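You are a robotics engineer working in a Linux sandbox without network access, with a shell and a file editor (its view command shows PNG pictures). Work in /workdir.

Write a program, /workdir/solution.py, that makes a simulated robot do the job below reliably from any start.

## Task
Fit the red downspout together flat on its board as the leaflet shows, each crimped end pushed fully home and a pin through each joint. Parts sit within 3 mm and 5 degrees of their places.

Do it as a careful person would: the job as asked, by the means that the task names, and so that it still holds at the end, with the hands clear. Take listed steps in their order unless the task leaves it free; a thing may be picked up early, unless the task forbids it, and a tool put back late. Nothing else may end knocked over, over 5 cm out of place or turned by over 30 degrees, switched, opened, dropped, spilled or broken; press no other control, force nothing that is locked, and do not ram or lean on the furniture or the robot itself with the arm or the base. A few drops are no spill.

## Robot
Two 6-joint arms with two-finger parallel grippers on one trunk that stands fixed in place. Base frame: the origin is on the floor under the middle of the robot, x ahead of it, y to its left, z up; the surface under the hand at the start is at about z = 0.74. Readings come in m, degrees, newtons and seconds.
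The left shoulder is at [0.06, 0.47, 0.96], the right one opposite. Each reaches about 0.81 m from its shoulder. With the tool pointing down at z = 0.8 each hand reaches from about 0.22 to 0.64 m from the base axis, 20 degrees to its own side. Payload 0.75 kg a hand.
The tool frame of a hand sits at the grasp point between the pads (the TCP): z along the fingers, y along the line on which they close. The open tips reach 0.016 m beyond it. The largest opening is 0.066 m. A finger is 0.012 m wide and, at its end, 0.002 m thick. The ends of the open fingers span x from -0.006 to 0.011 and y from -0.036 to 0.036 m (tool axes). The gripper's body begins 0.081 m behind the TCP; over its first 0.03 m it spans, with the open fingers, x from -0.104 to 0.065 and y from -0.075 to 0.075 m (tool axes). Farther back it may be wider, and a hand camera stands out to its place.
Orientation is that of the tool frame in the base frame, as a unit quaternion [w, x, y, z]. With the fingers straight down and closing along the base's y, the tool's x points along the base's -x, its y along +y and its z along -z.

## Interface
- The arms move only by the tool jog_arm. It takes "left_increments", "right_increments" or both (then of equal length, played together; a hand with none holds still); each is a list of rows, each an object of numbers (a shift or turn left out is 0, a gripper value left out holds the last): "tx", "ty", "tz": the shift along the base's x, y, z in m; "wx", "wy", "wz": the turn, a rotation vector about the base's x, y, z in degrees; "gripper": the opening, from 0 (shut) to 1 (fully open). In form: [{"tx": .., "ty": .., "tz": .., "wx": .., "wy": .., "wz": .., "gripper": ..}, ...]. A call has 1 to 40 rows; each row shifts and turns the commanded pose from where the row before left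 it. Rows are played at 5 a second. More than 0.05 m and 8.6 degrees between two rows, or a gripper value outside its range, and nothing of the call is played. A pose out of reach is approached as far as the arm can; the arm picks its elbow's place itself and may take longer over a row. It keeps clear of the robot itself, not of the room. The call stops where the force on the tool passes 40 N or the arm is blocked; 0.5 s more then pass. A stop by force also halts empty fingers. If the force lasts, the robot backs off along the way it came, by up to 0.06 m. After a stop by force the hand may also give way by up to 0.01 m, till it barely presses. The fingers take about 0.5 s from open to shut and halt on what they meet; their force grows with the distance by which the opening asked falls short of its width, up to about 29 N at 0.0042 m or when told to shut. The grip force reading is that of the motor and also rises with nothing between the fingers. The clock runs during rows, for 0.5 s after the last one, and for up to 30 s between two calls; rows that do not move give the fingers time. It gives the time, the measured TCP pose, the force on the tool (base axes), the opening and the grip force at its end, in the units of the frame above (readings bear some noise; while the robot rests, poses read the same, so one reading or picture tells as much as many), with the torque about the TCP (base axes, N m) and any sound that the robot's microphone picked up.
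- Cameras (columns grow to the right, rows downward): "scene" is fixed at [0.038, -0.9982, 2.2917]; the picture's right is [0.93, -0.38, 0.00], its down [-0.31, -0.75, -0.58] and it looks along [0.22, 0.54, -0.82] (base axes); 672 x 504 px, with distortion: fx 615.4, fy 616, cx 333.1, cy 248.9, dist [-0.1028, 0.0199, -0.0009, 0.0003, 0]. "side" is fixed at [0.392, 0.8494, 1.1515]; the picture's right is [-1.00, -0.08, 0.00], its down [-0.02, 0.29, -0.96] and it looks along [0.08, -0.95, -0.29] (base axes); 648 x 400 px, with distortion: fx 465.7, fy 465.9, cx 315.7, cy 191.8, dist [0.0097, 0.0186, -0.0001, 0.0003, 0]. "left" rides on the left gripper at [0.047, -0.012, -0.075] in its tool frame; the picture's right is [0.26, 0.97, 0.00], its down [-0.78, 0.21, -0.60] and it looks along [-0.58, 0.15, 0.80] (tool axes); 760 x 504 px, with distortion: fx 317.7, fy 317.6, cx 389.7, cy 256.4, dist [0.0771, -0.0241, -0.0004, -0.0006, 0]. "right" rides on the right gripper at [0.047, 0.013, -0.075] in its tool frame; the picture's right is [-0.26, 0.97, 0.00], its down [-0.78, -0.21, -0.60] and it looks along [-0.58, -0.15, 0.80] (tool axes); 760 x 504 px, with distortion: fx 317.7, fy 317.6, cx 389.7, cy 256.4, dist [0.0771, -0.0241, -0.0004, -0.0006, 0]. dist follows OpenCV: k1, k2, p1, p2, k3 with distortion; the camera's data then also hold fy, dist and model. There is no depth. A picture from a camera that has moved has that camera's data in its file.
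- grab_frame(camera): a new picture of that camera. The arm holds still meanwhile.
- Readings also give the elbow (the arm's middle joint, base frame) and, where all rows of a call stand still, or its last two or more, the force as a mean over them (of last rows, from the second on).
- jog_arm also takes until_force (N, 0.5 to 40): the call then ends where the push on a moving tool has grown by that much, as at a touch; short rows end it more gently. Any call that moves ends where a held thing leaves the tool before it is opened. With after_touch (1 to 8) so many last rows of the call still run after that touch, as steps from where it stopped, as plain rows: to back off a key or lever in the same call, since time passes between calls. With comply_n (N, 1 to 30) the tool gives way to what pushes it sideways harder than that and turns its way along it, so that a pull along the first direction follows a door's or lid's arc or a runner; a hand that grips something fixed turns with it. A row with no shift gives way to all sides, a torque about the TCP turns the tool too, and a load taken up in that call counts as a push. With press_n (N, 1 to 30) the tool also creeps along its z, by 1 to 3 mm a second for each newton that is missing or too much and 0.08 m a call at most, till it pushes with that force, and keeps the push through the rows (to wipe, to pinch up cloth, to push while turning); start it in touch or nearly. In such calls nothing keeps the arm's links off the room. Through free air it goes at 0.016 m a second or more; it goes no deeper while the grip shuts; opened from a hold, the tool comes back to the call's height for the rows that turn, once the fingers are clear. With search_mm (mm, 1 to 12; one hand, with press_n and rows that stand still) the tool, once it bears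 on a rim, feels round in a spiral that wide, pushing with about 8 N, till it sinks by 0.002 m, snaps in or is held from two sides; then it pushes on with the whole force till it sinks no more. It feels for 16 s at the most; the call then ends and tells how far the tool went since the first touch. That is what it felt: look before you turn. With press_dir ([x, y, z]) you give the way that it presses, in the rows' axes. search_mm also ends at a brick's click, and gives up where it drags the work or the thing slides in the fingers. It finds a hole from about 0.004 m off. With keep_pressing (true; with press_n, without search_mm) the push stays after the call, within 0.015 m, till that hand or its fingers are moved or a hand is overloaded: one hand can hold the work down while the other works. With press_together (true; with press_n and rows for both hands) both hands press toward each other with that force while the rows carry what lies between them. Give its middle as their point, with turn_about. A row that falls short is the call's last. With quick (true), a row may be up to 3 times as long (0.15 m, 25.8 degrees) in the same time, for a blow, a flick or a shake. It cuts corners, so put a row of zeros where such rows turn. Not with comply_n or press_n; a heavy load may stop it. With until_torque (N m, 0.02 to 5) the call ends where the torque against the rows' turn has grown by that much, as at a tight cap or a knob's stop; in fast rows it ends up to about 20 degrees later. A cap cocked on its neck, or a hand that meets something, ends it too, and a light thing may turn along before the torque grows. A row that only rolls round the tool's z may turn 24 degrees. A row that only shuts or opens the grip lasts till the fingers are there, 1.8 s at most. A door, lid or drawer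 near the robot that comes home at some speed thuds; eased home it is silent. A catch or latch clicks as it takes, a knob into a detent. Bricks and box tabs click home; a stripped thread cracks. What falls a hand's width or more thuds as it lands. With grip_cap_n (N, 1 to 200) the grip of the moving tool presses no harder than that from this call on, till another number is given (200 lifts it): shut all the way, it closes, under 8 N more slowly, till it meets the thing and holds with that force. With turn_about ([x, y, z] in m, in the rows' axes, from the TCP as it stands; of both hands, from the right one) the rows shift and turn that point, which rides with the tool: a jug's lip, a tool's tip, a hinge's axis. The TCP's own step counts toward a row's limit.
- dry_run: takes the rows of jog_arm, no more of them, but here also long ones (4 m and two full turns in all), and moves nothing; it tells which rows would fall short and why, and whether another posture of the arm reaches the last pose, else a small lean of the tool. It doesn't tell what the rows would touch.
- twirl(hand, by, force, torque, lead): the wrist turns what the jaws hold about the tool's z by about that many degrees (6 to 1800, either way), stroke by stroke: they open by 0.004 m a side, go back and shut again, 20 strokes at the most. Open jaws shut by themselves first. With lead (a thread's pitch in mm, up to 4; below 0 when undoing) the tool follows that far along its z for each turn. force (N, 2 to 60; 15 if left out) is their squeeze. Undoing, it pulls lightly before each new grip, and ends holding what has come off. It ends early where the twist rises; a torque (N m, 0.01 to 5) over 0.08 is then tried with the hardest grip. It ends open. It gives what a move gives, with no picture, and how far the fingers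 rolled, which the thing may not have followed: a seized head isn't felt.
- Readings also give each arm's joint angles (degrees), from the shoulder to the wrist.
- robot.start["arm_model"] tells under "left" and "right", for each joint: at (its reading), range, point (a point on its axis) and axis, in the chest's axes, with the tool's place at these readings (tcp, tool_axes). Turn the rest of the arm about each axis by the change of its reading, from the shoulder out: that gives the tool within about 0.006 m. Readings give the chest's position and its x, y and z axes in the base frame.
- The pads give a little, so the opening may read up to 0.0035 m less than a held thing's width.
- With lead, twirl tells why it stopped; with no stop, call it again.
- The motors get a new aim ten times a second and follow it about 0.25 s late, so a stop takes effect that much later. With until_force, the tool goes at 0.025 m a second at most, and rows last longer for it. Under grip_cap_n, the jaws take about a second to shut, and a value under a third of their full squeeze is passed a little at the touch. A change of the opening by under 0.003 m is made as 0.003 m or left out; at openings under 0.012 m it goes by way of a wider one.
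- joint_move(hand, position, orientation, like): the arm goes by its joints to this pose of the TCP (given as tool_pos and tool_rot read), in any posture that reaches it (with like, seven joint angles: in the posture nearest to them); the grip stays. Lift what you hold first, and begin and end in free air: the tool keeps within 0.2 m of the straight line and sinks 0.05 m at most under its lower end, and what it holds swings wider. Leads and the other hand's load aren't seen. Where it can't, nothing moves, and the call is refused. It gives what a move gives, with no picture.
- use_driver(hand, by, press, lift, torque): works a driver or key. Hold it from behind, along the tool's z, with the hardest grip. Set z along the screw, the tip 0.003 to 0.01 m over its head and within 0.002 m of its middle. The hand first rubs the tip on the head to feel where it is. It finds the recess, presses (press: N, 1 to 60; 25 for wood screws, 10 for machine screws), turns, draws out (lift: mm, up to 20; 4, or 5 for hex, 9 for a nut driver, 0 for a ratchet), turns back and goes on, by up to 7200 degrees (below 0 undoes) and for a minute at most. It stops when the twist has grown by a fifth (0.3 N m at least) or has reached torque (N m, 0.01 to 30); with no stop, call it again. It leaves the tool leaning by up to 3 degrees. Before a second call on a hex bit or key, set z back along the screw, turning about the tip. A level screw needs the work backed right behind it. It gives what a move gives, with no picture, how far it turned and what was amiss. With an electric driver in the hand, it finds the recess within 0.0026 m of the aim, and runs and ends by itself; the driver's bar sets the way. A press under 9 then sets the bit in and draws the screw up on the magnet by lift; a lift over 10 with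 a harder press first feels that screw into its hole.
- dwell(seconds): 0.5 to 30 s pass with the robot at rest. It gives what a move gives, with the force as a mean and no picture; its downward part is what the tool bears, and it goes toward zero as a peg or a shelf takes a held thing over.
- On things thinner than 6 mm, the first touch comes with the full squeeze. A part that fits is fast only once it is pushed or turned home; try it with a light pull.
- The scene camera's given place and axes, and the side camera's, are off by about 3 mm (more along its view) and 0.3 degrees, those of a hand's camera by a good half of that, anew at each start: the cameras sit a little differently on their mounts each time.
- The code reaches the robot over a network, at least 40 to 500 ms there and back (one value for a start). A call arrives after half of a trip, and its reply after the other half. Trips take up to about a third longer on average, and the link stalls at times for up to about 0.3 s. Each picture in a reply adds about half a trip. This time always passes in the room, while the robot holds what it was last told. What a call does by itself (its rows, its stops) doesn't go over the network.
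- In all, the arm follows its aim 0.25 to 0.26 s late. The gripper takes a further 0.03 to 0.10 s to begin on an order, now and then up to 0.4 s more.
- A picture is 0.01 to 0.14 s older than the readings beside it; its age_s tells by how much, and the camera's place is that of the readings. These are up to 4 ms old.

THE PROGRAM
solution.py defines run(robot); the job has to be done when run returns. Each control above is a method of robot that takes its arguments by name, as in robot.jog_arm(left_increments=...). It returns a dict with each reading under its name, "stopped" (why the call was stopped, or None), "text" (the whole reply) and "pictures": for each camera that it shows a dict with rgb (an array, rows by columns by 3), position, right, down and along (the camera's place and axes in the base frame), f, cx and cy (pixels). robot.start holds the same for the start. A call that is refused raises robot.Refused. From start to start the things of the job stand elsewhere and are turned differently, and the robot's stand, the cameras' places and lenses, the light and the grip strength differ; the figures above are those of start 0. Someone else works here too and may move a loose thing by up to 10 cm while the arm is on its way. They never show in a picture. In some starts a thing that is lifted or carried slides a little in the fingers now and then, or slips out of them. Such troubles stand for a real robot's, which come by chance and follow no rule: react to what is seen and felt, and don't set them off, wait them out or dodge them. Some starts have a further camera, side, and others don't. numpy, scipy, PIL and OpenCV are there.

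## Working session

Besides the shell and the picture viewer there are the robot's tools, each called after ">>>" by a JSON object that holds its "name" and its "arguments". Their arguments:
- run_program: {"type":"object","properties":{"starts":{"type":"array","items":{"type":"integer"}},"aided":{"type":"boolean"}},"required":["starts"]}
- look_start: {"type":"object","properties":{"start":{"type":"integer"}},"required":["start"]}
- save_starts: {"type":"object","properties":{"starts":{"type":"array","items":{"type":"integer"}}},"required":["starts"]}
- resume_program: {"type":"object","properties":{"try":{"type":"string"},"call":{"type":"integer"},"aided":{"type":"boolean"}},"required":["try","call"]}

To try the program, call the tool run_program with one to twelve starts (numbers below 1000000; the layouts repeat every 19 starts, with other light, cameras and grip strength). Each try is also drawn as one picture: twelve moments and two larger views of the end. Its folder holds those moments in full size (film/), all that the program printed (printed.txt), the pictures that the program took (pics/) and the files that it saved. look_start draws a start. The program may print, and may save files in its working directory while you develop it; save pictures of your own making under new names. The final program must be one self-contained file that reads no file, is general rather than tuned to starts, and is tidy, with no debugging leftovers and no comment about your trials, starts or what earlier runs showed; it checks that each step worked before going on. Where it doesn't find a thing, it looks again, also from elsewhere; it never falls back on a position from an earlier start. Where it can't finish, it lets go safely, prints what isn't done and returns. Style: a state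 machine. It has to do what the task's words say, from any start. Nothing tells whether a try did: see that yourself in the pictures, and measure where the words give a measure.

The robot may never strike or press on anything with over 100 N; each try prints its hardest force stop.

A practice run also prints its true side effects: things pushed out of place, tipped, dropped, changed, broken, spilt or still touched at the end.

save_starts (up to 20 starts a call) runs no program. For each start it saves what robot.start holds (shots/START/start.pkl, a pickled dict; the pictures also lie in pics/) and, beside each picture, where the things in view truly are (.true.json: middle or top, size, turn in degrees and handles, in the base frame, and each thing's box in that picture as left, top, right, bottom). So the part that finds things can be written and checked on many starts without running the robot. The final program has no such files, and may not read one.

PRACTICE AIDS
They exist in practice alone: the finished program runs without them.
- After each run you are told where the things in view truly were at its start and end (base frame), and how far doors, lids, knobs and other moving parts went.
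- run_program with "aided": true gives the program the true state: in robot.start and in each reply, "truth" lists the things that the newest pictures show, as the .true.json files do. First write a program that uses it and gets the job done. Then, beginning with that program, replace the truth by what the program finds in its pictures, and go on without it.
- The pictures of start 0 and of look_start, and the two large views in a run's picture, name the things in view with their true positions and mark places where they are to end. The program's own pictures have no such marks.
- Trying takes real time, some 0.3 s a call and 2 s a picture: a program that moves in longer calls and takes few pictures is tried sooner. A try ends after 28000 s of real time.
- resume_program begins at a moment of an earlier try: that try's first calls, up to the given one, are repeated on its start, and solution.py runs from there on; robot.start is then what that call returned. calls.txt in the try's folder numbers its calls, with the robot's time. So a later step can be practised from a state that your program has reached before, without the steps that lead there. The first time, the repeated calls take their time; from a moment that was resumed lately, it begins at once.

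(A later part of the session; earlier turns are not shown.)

```bash
cd /workdir && wc -l src/* dev/* && cat src/a_geom.py src/b_arm.py
```

```text
      80 src/a_geom.py
      69 src/b_arm.py
     178 src/c_view.py
     180 src/d_hand.py
     125 src/e_kit.py
     203 src/f_find.py
     169 src/g_plan.py
     284 src/h_moves.py
       0 dev/__pycache__
      56 dev/base.py
      59 dev/devkit.py
      37 dev/fitarm.py
      82 dev/grain.py
       8 dev/hy.py
      11 dev/jl.py
      18 dev/kin.py
       7 dev/lg.py
      36 dev/lib.py
   29423 dev/map.pkl
   30410 dev/map0.pkl
      23 dev/meas.py
       2 dev/mk.sh
      14 dev/mont.py
      10 dev/pinkit.py
      10 dev/plot.py
       7 dev/pm.py
      43 dev/sim.py
       6 dev/t1.py
      17 dev/t2.py
      33 dev/t3.py
      25 dev/vis.py
      13 dev/x1.py
      14 dev/x2.py
      19 dev/x3.py
      22 dev/x4.py
      18 dev/x5.py
       7 dev/x6.py
      13 dev/x7.py
      16 dev/x8.py
      11 dev/x9.py
      24 dev/x_calib.py
      17 dev/x_servo.py
   61799 totalwc: dev/__pycache__: Is a directory
```

```bash
cd /workdir && cat src/c_view.py src/d_hand.py
```

```text
# ---------------------------------------------------------------- pictures and calibration

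BOARD_Z = 0.752                       # heights are counted so that the board's top lies here
AREA = np.array([[0.2, -0.64], [0.76, 0.64]])


def grid(area, step, z):
    x, y = np.meshgrid(np.arange(area[0][0], area[1][0], step), np.arange(area[0][1], area[1][1], step), indexing='ij')
    return np.stack([x, y, np.full_like(x, z)], -1)


def blur(image, sigma):
    return cv2.GaussianBlur(image, (0, 0), sigma)


def erode(mask, size):
    return cv2.erode(mask.astype(np.uint8), np.ones((size, size), np.uint8), borderValue=0) > 0


class View:
    """A picture from a hand's camera, with the camera's true pose."""

    def __init__(self, arm, picture):
        self.arm, self.rgb = arm, picture['rgb']
        self.lens = np.array([[picture['f'], 0, picture['cx']], [0, picture.get('fy', picture['f']), picture['cy']], [0, 0, 1]])
        self.dist = np.array(picture.get('dist', np.zeros(5)), float)
        axes = Rotation.from_matrix(np.array([picture[k] for k in ('right', 'down', 'along')]).T).as_matrix()
        r = axes @ arm.mount[1].T
        self.q = arm.read_joints((picture['position'] - r @ arm.mount[0], r))
        self.place, self.axes = arm.camera_pose(self.q)
        smooth = np.log(blur(self.rgb.astype(np.float32), 1.0) + 2)
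        self.redness, self.yellowness = smooth[..., 0] - smooth[..., 1], smooth[..., 1] - smooth[..., 2]
        self.wood = ((self.redness > 0.03) & (self.redness < np.minimum(0.42, 0.95 * self.yellowness))
                     & (self.yellowness > 0.18) & (smooth[..., 1] > np.log(45)))
        if self.wood.sum() > 8000:
            arm.tint = np.median(self.redness[self.wood]), np.median(self.yellowness[self.wood]), np.median(smooth[self.wood, 0])
        self.redness -= arm.tint[0]
        self.yellowness -= arm.tint[1]
        light = smooth[..., 0] - arm.tint[2]
        self.wood &= (self.redness < 0.2) & (self.yellowness > -0.12)
        self.red = (self.redness - self.yellowness > 0.35) & (self.redness > 0.1) & (light > -1.6)
        self.open = ~self.red & (light > -0.6)
        self.glare = self.open & (blur(self.red.astype(np.float32), 4) > 0.3) & ~self.wood
        self.orange = (self.redness > 0.16) & (self.yellowness > 0.11) & (light > -1.3)
        self.lit = ~self.red & (light > -1.1)
        self.edge = None

    def project(self, points):
        """Pixels of points; those behind or far beside the camera land outside the picture."""
        c = (points - self.place) @ self.axes
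        depth = np.maximum(c[..., 2], 1e-4)
        x, y = c[..., 0] / depth, c[..., 1] / depth
        r2 = np.minimum(x * x + y * y, 2.6)
        k1, k2, p1, p2, k3 = self.dist
        f = 1 + r2 * (k1 + r2 * (k2 + r2 * k3))
        u = x * f + 2 * p1 * x * y + p2 * (r2 + 2 * x * x)
        v = y * f + 2 * p2 * x * y + p1 * (r2 + 2 * y * y)
        return np.stack([self.lens[0, 0] * u + self.lens[0, 2], self.lens[1, 1] * v + self.lens[1, 2]], -1)

    def sample(self, image, points, outside=0.0):
        uv = np.clip(self.project(points), -1e4, 1e4).astype(np.float32)
        flat = uv.reshape(-1, uv.shape[-2], 2)
        out = cv2.remap(np.asarray(image, np.float32), flat, None, cv2.INTER_LINEAR, borderValue=(outside,) * 4)
        return out.reshape(uv.shape[:-1] + image.shape[2:])

    def outline(self):
        """Rays along which red meets the board: origins, runs for a unit of height, and a pixel's angle."""
        if self.edge is None:
            red = blur(self.red.astype(np.float32), 1.5)
            v, u = np.nonzero(self.red & ~erode(self.red, 3))
            out = -np.stack([g[v, u] for g in np.gradient(red)[::-1]], 1)
            steep = np.linalg.norm(out, axis=1)
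            out, uv = out / (steep[:, None] + 1e-9), np.c_[u, v].astype(float)

            def beside(image, by):
                return cv2.remap(np.asarray(image, np.float32), (uv + out * by).astype(np.float32)[None, :32000], None, cv2.INTER_LINEAR)[0]

            keep = np.flatnonzero((steep[:32000] > 0.15) & (beside(self.wood, 3) > 0.5) & (beside(self.wood, 5) > 0.5)) if len(uv) else []
            rays = cv2.undistortPoints(np.r_[[[0, 0]], (uv + 1.14 * out)[keep]][:, None], self.lens, self.dist)[1:, 0]
            rays = np.c_[rays, np.ones(len(rays))] @ self.axes.T
            rays = rays[rays[:, 2] < -0.3 * np.linalg.norm(rays, axis=1)]
            self.edge = self.place + 0 * rays, rays / rays[:, 2:], np.full(len(rays), 1 / self.lens[0, 0])
        return self.edge

    def grain(self):
        """Marks in the board's wood grain: places, descriptions, rays and how sharply each is fixed."""
        step = 0.001
        points = grid(AREA, step, BOARD_Z)
        footprint = ((points - self.place)**2).sum(-1) / (self.place[2] - BOARD_Z) / self.lens[0, 0]
        seen = ((self.sample(erode(self.wood, 5), points) > 0.99) & (footprint < 0.003)).astype(np.float32)
        shade = self.sample(np.log(self.rgb.astype(np.float32).sum(2) + 3), points)

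        def mean(image, sigma):
            return blur(image * seen, sigma) / (blur(seen, sigma) + 1e-6)

        band = mean(shade, 1) - mean(shade, 6)
        band = np.clip(band / np.sqrt(mean(band * band, 14) + 0.004**2), -2.5, 2.5) * seen
        image = (128 + 50 * band).astype(np.uint8)
        sift = cv2.SIFT_create(contrastThreshold=0.03, edgeThreshold=30)
        found = {k.pt: k for k in sift.detect(image, erode(seen, 9).astype(np.uint8)) if k.size < 20}
        marks = [cv2.KeyPoint(*k.pt, k.size, 0, k.response, k.octave) for k in found.values()]
        if len(marks) < 20:
            return None
        marks, looks = sift.compute(image, marks)
        cell = np.array([k.pt[::-1] for k in marks])
        places = np.c_[AREA[0] + (cell - 0.25) * step, np.full(len(cell), BOARD_Z)]
        gx, gy = np.gradient(blur(band, 1))
        i, j = cell.round().astype(int).T
        tensor = np.stack([blur(g, 3)[i, j] for g in (gx * gx, gx * gy, gx * gy, gy * gy)], -1).reshape(-1, 2, 2)
        tensor = tensor / np.trace(tensor, axis1=1, axis2=2)[:, None, None] + 0.04 * np.eye(2)
        spread = np.array([0.0002 + 0.00004 * k.size for k in marks]) + 0.1 * footprint[i, j]
        return places, looks, (places - self.place) @ self.axes, tensor / spread[:, None, None]**2


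def match_grain(views, reach):
    """Pairs of marks that show the same spot of the board: views, rays and weight of each."""
    grains = [(i, g) for i, g in enumerate(v.grain() for v in views) if g is not None]
    pairs = []
    for n, (i, a) in enumerate(grains):
        for j, b in grains[:n]:
            cost = (a[1]**2).sum(1)[:, None] + (b[1]**2).sum(1) - 2 * a[1] @ b[1].T
            gap = np.hypot(a[0][:, None, 0] - b[0][:, 0], a[0][:, None, 1] - b[0][:, 1])
            cost[gap > max(reach, 0.04)] = 1e9
            rows, best = np.arange(len(cost)), cost.argmin(1)
            two = np.partition(cost, 1, axis=1)
            good = (two[:, 0] < 0.6 * two[:, 1]) & (two[:, 0] < 9e4) & (cost.argmin(0)[best] == rows) & (gap[rows, best] < reach)
            if good.sum() >= 12:
                pairs.append((i, j, a[2][good], b[2][best[good]], (a[3][good] + b[3][best[good]]) / 4))
    return pairs


def board_hits(view, rays):
    """Where rays meet the board, and how that changes with a shift and turn of the camera."""
    r = rays @ view.axes.T
    d = r * ((BOARD_Z - view.place[2]) / r[:, 2])[:, None]
    g = np.zeros((len(r), 2, 3))
    g[:, 0, 0] = g[:, 1, 1] = 1
    g[:, :, 2] = -r[:, :2] / r[:, 2:]
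    return (view.place + d)[:, :2], np.concatenate([g, np.radians(np.cross(d[:, None], g))], 2)


def adjust(arms, views, pairs, scales):
    """Fits the arms' errors so that all views agree on the grain. Returns each view's agreeing marks."""
    size, count = len(ERROR_SPREAD), len(views)
    spread = np.r_[np.tile(ERROR_SPREAD, len(arms)), np.tile([0.0002] * 3 + [0.03] * 3, count)]
    x = np.r_[np.concatenate([a.errors for a in arms]), np.zeros(6 * count)]
    for scale in scales:
        chain = np.zeros((6 * count, len(x)))
        for i, view in enumerate(views):
            first, own = size * arms.index(view.arm), size * len(arms) + 6 * i
            p, r = view.arm.camera_pose(view.q)
            for k, nudge in enumerate(np.diag(ERROR_SPREAD * 0.01)):
                p2, r2 = view.arm.camera_pose(view.q, view.arm.errors + nudge)
                chain[6 * i:6 * i + 6, first + k] = np.r_[p2 - p, to_turn(r2 @ r.T)] / nudge[k]
            chain[6 * i:6 * i + 6, own:own + 6] = np.eye(6)
            view.place, view.axes = p + x[own:own + 3], to_matrix(x[own + 3:own + 6]) @ r
        normal, pull, agree = np.zeros((6 * count, 6 * count)), np.zeros(6 * count), np.zeros((count, count))
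        for i, j, rays_i, rays_j, weight in pairs:
            (a, da), (b, db) = board_hits(views[i], rays_i), board_hits(views[j], rays_j)
            miss = np.einsum('ni,nij,nj->n', a - b, weight, a - b)
            slope = np.concatenate([da, -db], 2)
            weighed = weight @ slope / ((1 + miss / scale**2)**2 * scale**2)[:, None, None]
            at = np.r_[6 * i:6 * i + 6, 6 * j:6 * j + 6]
            normal[np.ix_(at, at)] += np.einsum('nia,nib->ab', weighed, slope)
            pull[at] += np.einsum('nia,ni->a', weighed, b - a)
            agree[i, j] = agree[j, i] = (miss < 4).sum()
        information = chain.T @ normal @ chain + np.diag(spread**-2)
        x += np.linalg.solve(information, chain.T @ pull - x / spread**2)
        for k, arm in enumerate(arms):
            arm.errors = x[size * k:size * k + size].copy()
    return agree


def calibrate(arms, views):
    adjust(arms, views, match_grain(views, 0.12), np.geomspace(100, 2, 30))
    return adjust(arms, views, match_grain(views, 0.004), [4, 3] + [2] * 6)


# ---------------------------------------------------------------- moving the hands

FULL_OPENING = 0.066
ROW_KEYS = ('tx', 'ty', 'tz', 'wx', 'wy', 'wz')
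STIFFNESS = np.array([45.0, 265.0, 227.0, 10.4, 37.0, 10.4])    # of the joints, N m a radian


class Trouble(Exception):
    """A step did not work out."""


class Hand(Arm):
    """An arm with its servo: the soft joints are led through their friction and the rest is learnt as a bias."""

    def __init__(self, side, robot):
        super().__init__(side)
        self.robot = robot
        self.note(robot.start)
        self.command = self.read_pose(self.q)
        self.goal = self.q
        self.bias = np.zeros(6)

    def note(self, reply):
        q = np.array(reply[self.side + '_joint angles'], float)[[0, 1, 3, 4, 5, 6]]
        q[[0, 3, 5]] *= -self.sign
        finer = self.read_joints((np.array(reply[self.side + '_tool_pos']), self.read_pose(q)[1]))
        self.q = q if finer is None or np.abs(finer - q).max() > 0.5 else finer
        self.width = reply[self.side + '_width']
        self.force = np.array(reply.get(self.side + '_mean force', reply[self.side + '_force']))

    @property
    def pose(self):
        return self.true_pose(self.q)

    def reaches(self, pose, margin=0.0):
        q = self.joints(pose)
        return q is not None and (q > JOINT_LOW + margin).all() and (q < JOINT_HIGH - margin).all()

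    def aim(self, q, moving):
        """The command under which the arm comes to q, its joints turning the way of moving."""
        load = 1.0 + 14.0 * np.hypot(*(self.read_pose(np.r_[q[:4], 0, 0])[0] - self.shoulder)[:2]) * 0.72
        friction = np.array([0.23, 0.09 * load, 0.5, 0.13, 0.1, 0.33])
        p, r = self.read_pose(q + friction * np.tanh(moving / 0.05) - [0, 0.15 * load, 0.5, 0, 0, 0])
        return p + self.bias[:3], r @ to_matrix(self.bias[3:])

    def rows(self, path, grip, relax=True):
        """Rows along a path of joint angles; at its end the joints are left in the middle of their play."""
        steps = np.diff([self.goal] + path, axis=0)
        aims = [self.aim(q, step) for q, step in zip(path, steps)]
        aims += [aims[-1]] * 2 + [self.aim(path[-1], np.zeros(6)) if relax else aims[-1]]
        rows = []
        for aim in aims:
            shift, turn = aim[0] - self.command[0], to_turn(aim[1] @ self.command[1].T)
            count = 1 + int(max(np.linalg.norm(shift) / 0.049, np.linalg.norm(turn) / 8.5))
            row = dict(zip(ROW_KEYS, map(float, np.r_[shift, turn] / count)))
            rows += [row if grip is None else dict(row, gripper=float(grip))] * count
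            self.command = aim
        self.goal = path[-1]
        return rows

    def line(self, poses, speed):
        """Joint angles along straight lines through true poses, one set a row."""
        path, last = [], self.true_pose(self.goal)
        for pose in poses:
            far = max(np.linalg.norm(pose[0] - last[0]), np.linalg.norm(to_turn(pose[1] @ last[1].T)) * 0.003)
            count = 1 + int(far / speed * 5)
            path += [self.joints(blend(last, pose, (k + 1) / count)) for k in range(count)]
            last = pose
        if any(q is None for q in path):
            raise Trouble(f'the {self.side} hand cannot follow a straight line there')
        return path

    def swing(self, q):
        """Joint angles along the direct way through joint space."""
        start = self.goal
        ends = self.read_pose(start), self.read_pose(q)
        far = max(np.linalg.norm(ends[1][0] - ends[0][0]) / 0.04, np.abs(q - start).max() / 7)
        count = 2 + int(far * 1.15)
        ease = np.linspace(0, 1, count + 1)[1:]
        return [start + (q - start) * t for t in ease - np.sin(2 * np.pi * ease) / 25]

    def strain(self, force, point):
        """How far the joints must be led for the hand to bear with this force on this point."""
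        p, r = self.pose
        arm = r.T @ (point - p)
        moved = [self.true_pose(self.q + nudge) for nudge in np.eye(6) * 0.01]
        torque = np.array([(p2 + r2 @ arm - point) @ force for p2, r2 in moved]) / np.radians(0.01)
        return np.degrees(torque / STIFFNESS)

    def learn(self, gain):
        """Takes what the tool still misses its goal by, in free air, into the bias."""
        goal, now = self.read_pose(self.goal), self.read_pose(self.q)
        self.bias += gain * np.r_[goal[0] - now[0], to_turn(now[1].T @ goal[1])]

    def miss(self):
        goal, now = self.read_pose(self.goal), self.read_pose(self.q)
        return np.linalg.norm(goal[0] - now[0]), np.linalg.norm(to_turn(now[1].T @ goal[1]))


class Rig:
    """Both hands."""

    def __init__(self, robot):
        self.robot = robot
        self.hands = [Hand(side, robot) for side in SIDES]
        self.left, self.right = self.hands

    def play(self, rows, **options):
        """Plays each hand's rows. Returns why the robot stopped, or None."""
        count = max(len(r) for r in rows.values())
        for first in range(0, count, 40):
            part = {h.side + '_increments': (r + [{}] * count)[first:min(first + 40, count)] for h, r in rows.items()}
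            reply = self.robot.jog_arm(**part, **options)
            self.reply = reply
            for hand in self.hands:
                hand.note(reply)
            if reply['stopped']:
                for hand in rows:
                    hand.goal, hand.command = hand.q, hand.aim(hand.q, np.zeros(6))
                return reply['stopped']
        return None

    def follow(self, hand, path, grip=None, gain=0.0, **options):
        stopped = self.play({hand: hand.rows(path, grip)}, **options)
        if stopped:
            raise Trouble(f'the {hand.side} hand was stopped: {stopped}')
        hand.learn(gain)

    def swing(self, hand, pose, grip=None):
        self.follow(hand, hand.swing(hand.joints(pose)), grip, 0.6)

    def line(self, hand, poses, speed=0.08, grip=None, gain=0.0):
        self.follow(hand, hand.line(poses, speed), grip, gain)

    def settle(self, hand, within=0.001, tries=3):
        """Corrects the hand in free air until it stands at its goal."""
        for _ in range(tries):
            far, turned = hand.miss()
            if far < within and turned < 0.8:
                return
            hand.learn(0.8)
            goal, hand.goal = hand.goal, hand.q
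            self.follow(hand, [goal])

    def trim(self, hand, point, target, within, tries=6):
        """Swings the tool about the wrist until its point stands over the target; the stiffer joints stay at rest."""
        for left in range(tries, -1, -1):
            p, r = hand.pose
            miss = (target - p - r @ point)[:2]
            if np.linalg.norm(miss) < within or not left:
                return np.linalg.norm(miss)
            p, r = hand.true_pose(hand.goal)
            wrist = p - r[:, 2] * WRIST_TO_TCP
            lever = p + r @ point - wrist
            turn = to_matrix(0.7 * np.degrees(np.cross(lever, np.r_[miss, -lever[:2] @ miss / lever[2]]) / (lever @ lever)))
            self.follow(hand, hand.line([(wrist + turn @ (p - wrist), turn @ r)], 0.05))

    def shift(self, hand, by, speed, **options):
        p, r = hand.true_pose(hand.goal)
        self.follow(hand, hand.line([(p + by, r)], speed), **options)

    def grip(self, hand, opening, **options):
        self.play({hand: [{'gripper': float(np.clip(opening / FULL_OPENING, 0, 1))}, {}]}, **options)

    def look(self, hand):
        return View(hand, self.robot.grab_frame(camera=hand.side)['pictures'][hand.side])


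# Poses for the first look round, given for the left hand: x, y, z, yaw, lean, roll.
SURVEY = [(0.34, 0.42, 1.06, 0, 0, 0), (0.50, 0.44, 1.04, 0, 0, 0), (0.55, 0.28, 0.95, -60, 22, 35),
          (0.48, 0.16, 1.04, -20, 5, 20), (0.34, 0.14, 1.06, -20, 0, 20), (0.32, 0.16, 0.93, -45, 35, 0),
          (0.44, 0.04, 0.94, -48, 12, -70), (0.46, 0.10, 0.93, 10, 18, 100), (0.50, 0.22, 0.94, -30, -18, 0)]
PARK = (0.28, 0.52, 1.05, 0, 0, 0)


def own_pose(hand, x, y, z, yaw, lean, roll):
    """A pose given for the left hand, mirrored for the right one."""
    return np.array([x, y * hand.sign, z]), attitude(yaw * hand.sign, lean, roll * hand.sign)
```

```bash
cd /workdir && cat src/e_kit.py src/f_find.py
```

```text
# ---------------------------------------------------------------- the kit
# What lies flat has a place: x, y and yaw. A part's place is that of its mouth, looking down the pipe.

BOARD_HALF = np.array([0.18, 0.45])
RACK_PLACE, RACK_HALF, RACK_HEIGHT = np.array([-0.1442, -0.0544, 0.0]), np.array([0.015, 0.106]), 0.018
HALF_WIDTH, HALF_HEIGHT, CORNER = 0.0285, 0.04, 0.012       # the pipes' section
TOP_Z = BOARD_Z + 2 * HALF_HEIGHT
CRIMP, CRIMP_STEP, CRIMP_TAPER = 0.028, 0.0011, 0.0026
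BEND_START, BEND_RADIUS, BEND_ANGLE = 0.035, 0.062, 75.0
BEND_END = BEND_START + np.radians(BEND_ANGLE) * BEND_RADIUS
HOLE_INSET, HOLE_RADIUS, HOLE_Z = 0.015, 0.00275, TOP_Z - 0.0015
PIN_RADIUS, PIN_BODY, PIN_SHANK, PIN_BUTTON = 0.0065, 0.022, 0.015, 0.005
PIN_Z = BOARD_Z + PIN_RADIUS


def to_world(place, points):
    """Points, or places, given relative to a place; heights are kept."""
    return np.asarray(points, float) @ rot_z(place[2]).T + [place[0], place[1], 0]


def to_local(place, points):
    return (np.asarray(points, float) - [place[0], place[1], 0]) @ rot_z(place[2])


def compose(a, b):
    return to_world(a, b) + [0, 0, a[2]]


def relative(a, b):
    """Place b as seen from place a."""
    return np.r_[to_local(a, b)[:2], wrap(b[2] - a[2])]


def invert(a):
    return relative(a, np.zeros(3))


def box_distance(a, b):
    """Signed distance to a corner, from the signed distances to its two faces."""
    return np.hypot(np.maximum(a, 0), np.maximum(b, 0)) + np.minimum(np.maximum(a, b), 0)


class Thing:
    """Something that lies on the board. A grasp is a pose of the tool relative to its place."""

    def at(self, place):
        twin = copy.copy(self)
        twin.place = place
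        return twin


class Part(Thing):
    """A pipe or an elbow: length runs from the mouth to the crimp's shoulder, bend is 1 to the left."""

    opening = 0.066
    hover = 0.055           # how far over its grasp the open hand is clear of it

    def __init__(self, name, length, bend=0):
        self.name, self.length, self.bend = name, length, bend
        self.place, self.pinned = None, False
        self.width, self.reach = 2 * HALF_WIDTH, (length + CRIMP) / 2 + HALF_WIDTH
        self.middle = np.r_[self.points([0], 0).mean(0)[:2], 0]
        self.hull = np.concatenate([self.points([-0.016, 0.016], BOARD_Z), self.points([-HALF_WIDTH, 0, HALF_WIDTH], BOARD_Z + CORNER)])

    def station(self, s):
        """Place of the middle line at s from the mouth."""
        if not self.bend or s < BEND_START:
            return np.array([s, 0.0, 0.0])
        a = min((s - BEND_START) / BEND_RADIUS, np.radians(BEND_ANGLE))
        arc = [BEND_START + BEND_RADIUS * np.sin(a), self.bend * BEND_RADIUS * (1 - np.cos(a)), self.bend * np.degrees(a)]
        return compose(arc, [max(0.0, s - BEND_END), 0, 0])

    def distance(self, points, place=None):
        """Signed distance of points from the part's hull."""
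        p = to_local(self.place if place is None else place, points)
        s, n = p[..., 0], p[..., 1]
        if self.bend:
            x, y = s - BEND_START, BEND_RADIUS - n * self.bend
            a = np.arctan2(x, y)
            a = np.clip(np.where(a < -2.5, np.pi, a), 0, np.radians(BEND_ANGLE))
            s = BEND_START + BEND_RADIUS * a + x * np.cos(a) - y * np.sin(a)
            n = BEND_RADIUS - x * np.sin(a) - y * np.cos(a)
        beyond = s - self.length
        slim = CORNER + CRIMP_STEP * np.clip(beyond / 0.002, 0, 1) + CRIMP_TAPER * np.clip(beyond / CRIMP, 0, 1)
        height = np.abs(p[..., 2] - BOARD_Z - HALF_HEIGHT)
        section = box_distance(np.abs(n) - HALF_WIDTH + slim, height - HALF_HEIGHT + slim) - CORNER
        return box_distance(section, np.maximum(-s, beyond - CRIMP))

    def points(self, offsets, z, step=0.012, inset=0.0):
        """Points in the part's own axes on lines along it."""
        end = self.length + CRIMP - inset
        stations = [self.station(s) for s in np.linspace(inset, end, 2 + int(end / step))]
        return np.concatenate([to_world(st, [[0, n, z] for n in offsets]) for st in stations])

    def hole(self, place=None):
        return to_world(self.place if place is None else place, [HOLE_INSET, 0, HOLE_Z])


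class Pin(Thing):
    """A lying pin. Its place is the middle of its body, looking towards the tip."""

    name = 'pin'
    opening = 0.028
    hover = 0.04
    width, reach, middle = 2 * PIN_RADIUS, PIN_BODY / 2 + PIN_SHANK, np.zeros(3)
    hull = np.array([[x, y, BOARD_Z] for x in (-0.011, 0, 0.011) for y in (-PIN_RADIUS, PIN_RADIUS)]
                    + [[x, 0, PIN_Z] for x in (-0.016, 0.018, 0.026)])

    def __init__(self, place):
        self.place = place

    def distance(self, points, place=None):
        p = to_local(self.place if place is None else place, points)
        x, r = p[..., 0], np.hypot(p[..., 1], p[..., 2] - PIN_Z)
        metal = box_distance(np.maximum(-x - PIN_BUTTON, x - PIN_SHANK) - PIN_BODY / 2, r - 0.0025)
        return np.minimum(box_distance(np.abs(x) - PIN_BODY / 2, r - PIN_RADIUS), metal)


def make_kit():
    """The parts in the way that water runs through them."""
    elbow = BEND_END + 0.0222
    return [Part('top elbow', elbow, 1), Part('short pipe', 0.07), Part('second elbow', elbow, -1),
            Part('long pipe', 0.17), Part('bottom elbow', elbow, -1), Part('medium pipe', 0.11)]


# ---------------------------------------------------------------- finding things

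def sweep(evidence, step, stamp, reach, yaws):
    """Lays a stamp (a function of points) on each cell at each yaw. Returns each cell's best score and yaw."""
    side = int(reach / step)
    points = grid([[-side * step] * 2, [(side + 0.5) * step] * 2], step, BOARD_Z + HALF_HEIGHT)
    best, turn = np.full(evidence.shape, -np.inf), np.zeros(evidence.shape)
    for yaw in yaws:
        score = cv2.filter2D(evidence.astype(np.float32), -1, stamp(points @ rot_z(yaw)).astype(np.float32),
                             borderType=cv2.BORDER_CONSTANT)
        turn[score > best] = yaw
        best = np.maximum(best, score)
    return best, turn


def peaks(score, turn, points, least, apart, most):
    """The best scores of a sweep, and their places."""
    found, score = [], score.copy()
    while len(found) < most and score.max() > least:
        cell = np.unravel_index(score.argmax(), score.shape)
        found.append((score[cell], np.r_[points[cell][:2], turn[cell]]))
        score[np.linalg.norm(points - points[cell], axis=-1) < apart] = -np.inf
    return found


def soft(inside, step):
    return np.clip(inside / step + 0.5, 0, 1)


def find_board(views):
    step = 0.004
    points = grid(AREA, step, BOARD_Z)
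    wood = sum(v.sample(v.wood, points) for v in views)
    other = sum(v.sample(v.open & ~v.wood, points) for v in views)
    evidence = (wood - other) / (wood + other + 0.5)
    swept = sweep(evidence * step**2, step, lambda p: soft((BOARD_HALF - np.abs(p[..., :2])).min(-1), step), 0.5, np.arange(-12, 12.1, 0.5))
    found = peaks(*swept, points, 1.5 * BOARD_HALF.prod(), 1, 1)
    return found[0][1] if found else None


def on_board(board, points):
    """How far points lie inside the board's edge."""
    return (BOARD_HALF - np.abs(to_local(board, points)[..., :2])).min(-1)


def grazing(part, place, origins, slopes):
    """How far rays pass by a part; slopes are their runs for a unit of height."""
    heights = np.linspace(BOARD_Z, TOP_Z, 21) + np.zeros((len(origins), 1))
    for _ in range(2):
        d = part.distance(origins[:, None] + (heights - origins[:, 2:])[..., None] * slopes[:, None], place)
        heights = np.take_along_axis(heights, d.argmin(1)[:, None], 1) + np.linspace(-0.003, 0.003, 7)
    return d.min(1)


def find_hole(view, part, place):
    """Where a view shows the hole at a part's mouth, and how sharply, or None."""
    step, middle = 0.0004, part.hole(place)
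    sight = view.place - middle
    pixel = np.linalg.norm(sight) / view.lens[0, 0]
    if sight[2] < 0.5 * np.linalg.norm(sight) or pixel > 0.0012:
        return None
    points = to_world(place, grid([[-0.01, -0.008], [0.0101, 0.0081]], step, HOLE_Z) + [HOLE_INSET, 0, 0])
    if view.sample(view.red, points).mean() < 0.4 or view.sample(np.ones(view.red.shape), points).min() < 1:
        return None
    patch = view.sample(view.rgb, points)
    ribs = np.median(patch, axis=0)
    dark = 1 - patch[..., 0] / (ribs[..., 0] + 1)
    wood = (patch[..., 1] - patch[..., 2] - ribs[..., 1] + ribs[..., 2]) / (ribs[..., 0] + 1) * 3
    odd = np.clip(np.maximum(dark, wood) / 0.5, 0, 1)
    radius = np.hypot(*np.mgrid[-13:14, -13:14]) * step
    disc, ring = radius < HOLE_RADIUS, (radius > HOLE_RADIUS + 0.001) & (radius < 0.0053)
    score = cv2.filter2D(odd, -1, disc / disc.sum() - ring / ring.sum(), borderType=cv2.BORDER_REPLICATE)[10:-10, 9:-9]
    if score.max() < 0.45:
        return None
    spot = points[10:-10, 9:-9].reshape(-1, 3)[score.argmax()]
    weight = np.clip(odd - 0.3, 0, 0.4) * (np.linalg.norm(points - spot, axis=-1) < HOLE_RADIUS + 0.0015)
    spread = 0.0002 + 0.3 * pixel * (sight @ sight) / sight[2]**2
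    return np.tensordot(weight, points, 2) / weight.sum(), spread


def fit_part(part, place, views, others, reach):
    """Fits a part to the red outlines and to its hole, from a place that is off by up to reach.

    Returns the place, the count of outline rays that it explains less those that it blocks, and the holes seen."""
    origins, slopes, pixels = (np.concatenate(a) for a in zip(*(v.outline() for v in views)))
    middle = to_world(place, np.r_[part.station(part.length / 2)[:2], BOARD_Z + HALF_HEIGHT])
    passing = origins + (middle[2] - origins[:, 2:]) * slopes - middle
    keep = np.flatnonzero(np.linalg.norm(np.cross(passing, slopes), axis=1) < 0.14 * np.linalg.norm(slopes, axis=1))
    keep = keep[grazing(part, place, origins[keep], slopes[keep]) < reach * 1.5 + 0.005]
    for other in others:
        keep = keep[np.abs(grazing(other, other.place, origins[keep], slopes[keep])) > 0.002]
    every = 1 + len(keep) // 400
    origins, slopes, pixels = origins[keep[::every]], slopes[keep[::every]], pixels[keep[::every]]
    blurred = 0.0003 + 0.7 * pixels * np.linalg.norm(origins - middle, axis=1)
    nudges, holes = np.diag([0.0004, 0.0004, 0.3]), []
    for stage, scale in enumerate(np.r_[np.geomspace(reach, 0.001, 6), 0.0005, 0.0005, 0.0005]):
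        miss = grazing(part, place, origins, slopes)
        slope = np.stack([grazing(part, place + n, origins, slopes) - miss for n in nudges], 1)
        spread = np.maximum(blurred, scale)
        weight = (1 + (miss / spread / 2)**2)**-2
        weight *= min(1.0, 15 / (weight.sum() + 1e-9)) / spread**2
        normal, pull = (slope.T * weight) @ slope + 0.002 * np.eye(3), -(slope.T * weight) @ miss
        if stage == 6:
            holes = [h for h in (find_hole(v, part, place) for v in views) if h]
            if holes:
                spots = np.array([spot for spot, _ in holes] + [part.hole(place)] * (len(holes) < 3))
                agreed = spots[np.linalg.norm(spots[:, None] - spots, axis=2).sum(1).argmin()]
                holes = [h for h in holes if np.linalg.norm(h[0] - agreed) < 0.0015]
        for spot, spread in holes:
            slope = np.stack([part.hole(place + n) - part.hole(place) for n in nudges], 1)
            normal, pull = normal + slope.T @ slope / spread**2, pull + slope.T @ (spot - part.hole(place)) / spread**2
        place = place + nudges @ np.linalg.solve(normal, pull)
    miss = grazing(part, place, origins, slopes) / blurred
    return place, every * (np.exp(-miss**2 / 3).sum() - 2 * (miss < -3).sum()), len(holes)


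def redness_on_top(part, place, views):
    """The share of a part's top that the views show red, and how many tops' worth of it they show."""
    points = to_world(place, part.points([-0.016, 0, 0.016], TOP_Z - 0.004, inset=0.005))[None]
    red = sum(v.sample(v.red, points).mean() for v in views)
    bare = sum(v.sample(v.open & ~v.glare, points).mean() for v in views)
    return red / (red + bare + 1e-9), red + bare


def occupancy(views, board, known):
    """A map of the board: 1 where a part stands that is none of the known ones, -1 where nothing does."""
    points = grid(AREA, 0.004, TOP_Z - 0.004)
    red = sum(v.sample(v.red, points) for v in views)
    free = sum(np.max([v.sample(v.open & ~v.glare, points)] + [v.sample(v.wood, points - UP * z) for z in (0.03, 0.06)], 0)
               for v in views)
    taken = np.where(on_board(board, points) > -0.02, (red - 1.5 * free) / (red + 1.5 * free + 1), -0.5)
    for part in known:
        taken[part.distance(points - UP * HALF_HEIGHT) < 0.003] = -0.5
    return points, taken


def search_parts(missing, views, board, known):
    """Looks for parts all over the board; all their shapes compete for each red patch. Sets the places found."""
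    points, taken = occupancy(views, board, known)
    rivals = []
    for part in {(p.length, p.bend): p for p in missing}.values():
        mouth = invert(part.station((part.length + CRIMP) / 2))

        def stamp(p):
            d = part.distance(p, mouth)
            return ((d < 0) - 0.3 * ((d > 0.008) & (d < 0.016))) / (d < 0).sum()

        for _, middle in peaks(*sweep(taken, 0.004, stamp, 0.125, np.arange(0, 360, 6)), points, 0.2, 0.08, 7):
            for flip in (0,) if part.bend else (0, 180):
                place = fit_part(part, compose(middle + [0, 0, flip], mouth), views, known, 0.014)[0]
                place, merit, _ = fit_part(part, place, views, known, 0.005)
                if merit > 80 and redness_on_top(part, place, views)[0] > 0.7:
                    rivals.append((merit, part, place))
    placed = list(known)
    for _, shape, place in sorted(rivals, key=lambda r: -r[0]):
        core = to_world(place, shape.points([0], BOARD_Z + HALF_HEIGHT, inset=CRIMP + 0.005))
        alike = [p for p in missing if (p.length, p.bend) == (shape.length, shape.bend) and p not in placed]
        if alike and all(other.distance(core).min() > 0 for other in placed):
            alike[0].place = place
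            placed.append(alike[0])


def pin_stamp(points):
    """What a lying pin adds to the board's yellowness: its body is orange, its shank and button are bright metal."""
    x, y = points[..., 0], np.abs(points[..., 1])
    body = soft(-box_distance(np.abs(x) - PIN_BODY / 2, y - PIN_RADIUS), 0.001)
    around = soft(-box_distance(np.abs(x) - PIN_BODY / 2 - 0.004, y - PIN_RADIUS - 0.005), 0.001) - body
    metal = soft(np.minimum(x + PIN_BODY / 2 + PIN_BUTTON, PIN_BODY / 2 + PIN_SHANK - 0.002 - x), 0.001) * soft(0.002 - y, 0.001)
    return (body - 0.5 * around - 3 * metal * (1 - body)) / body.sum()


def pin_evidence(views, points, parts):
    """The yellowness that the views show round a spot on the board, the nearer ones counting more."""
    total, weights = 0.0, 1e-6
    middle = points.reshape(-1, 3).mean(0)
    for view in views:
        sight = view.place - middle
        weight = view.sample(view.lit, points) * (sight[2] / (sight @ sight) * 0.2)**3
        for part in parts:
            if weight.any() and grazing(part, part.place, view.place[None], sight[None] / sight[2])[0] < 0.002:
                weight = weight * 0
        total, weights = total + weight * np.clip(view.sample(view.yellowness, points) / 0.3, -1, 1), weights + weight
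    return total / (weights + 0.02 * np.max(weights)), weights


def find_pins(views, board, parts):
    """Places of the lying pins that the views show: the middle of the body, and the way to the tip."""
    points = grid(AREA, 0.002, PIN_Z)
    orange = sum(v.sample(v.orange, points) for v in views)
    share = blur(orange / (orange + sum(v.sample(v.wood & ~v.orange, points) for v in views) + 0.2), 2)
    share[on_board(board, points) < 0] = 0
    pins = []
    for _, spot in peaks(share, share * 0, points, 0.3, 0.018, 14):
        patch = grid([spot[:2] - 0.036, spot[:2] + 0.036], 0.0006, PIN_Z)
        evidence = pin_evidence(views, patch, parts)[0]
        near = np.linalg.norm(patch[..., :2] - spot[:2], axis=-1) < 0.009
        score, turn = sweep(evidence, 0.0006, pin_stamp, 0.026, np.arange(0, 360, 3))
        for merit, place in peaks(np.where(near, score, 0), turn, patch, 0.1, 1, 1):
            if all(np.linalg.norm(place[:2] - p[:2]) > 0.012 for m, p in pins):
                pins.append((merit, place))
    return pins
```

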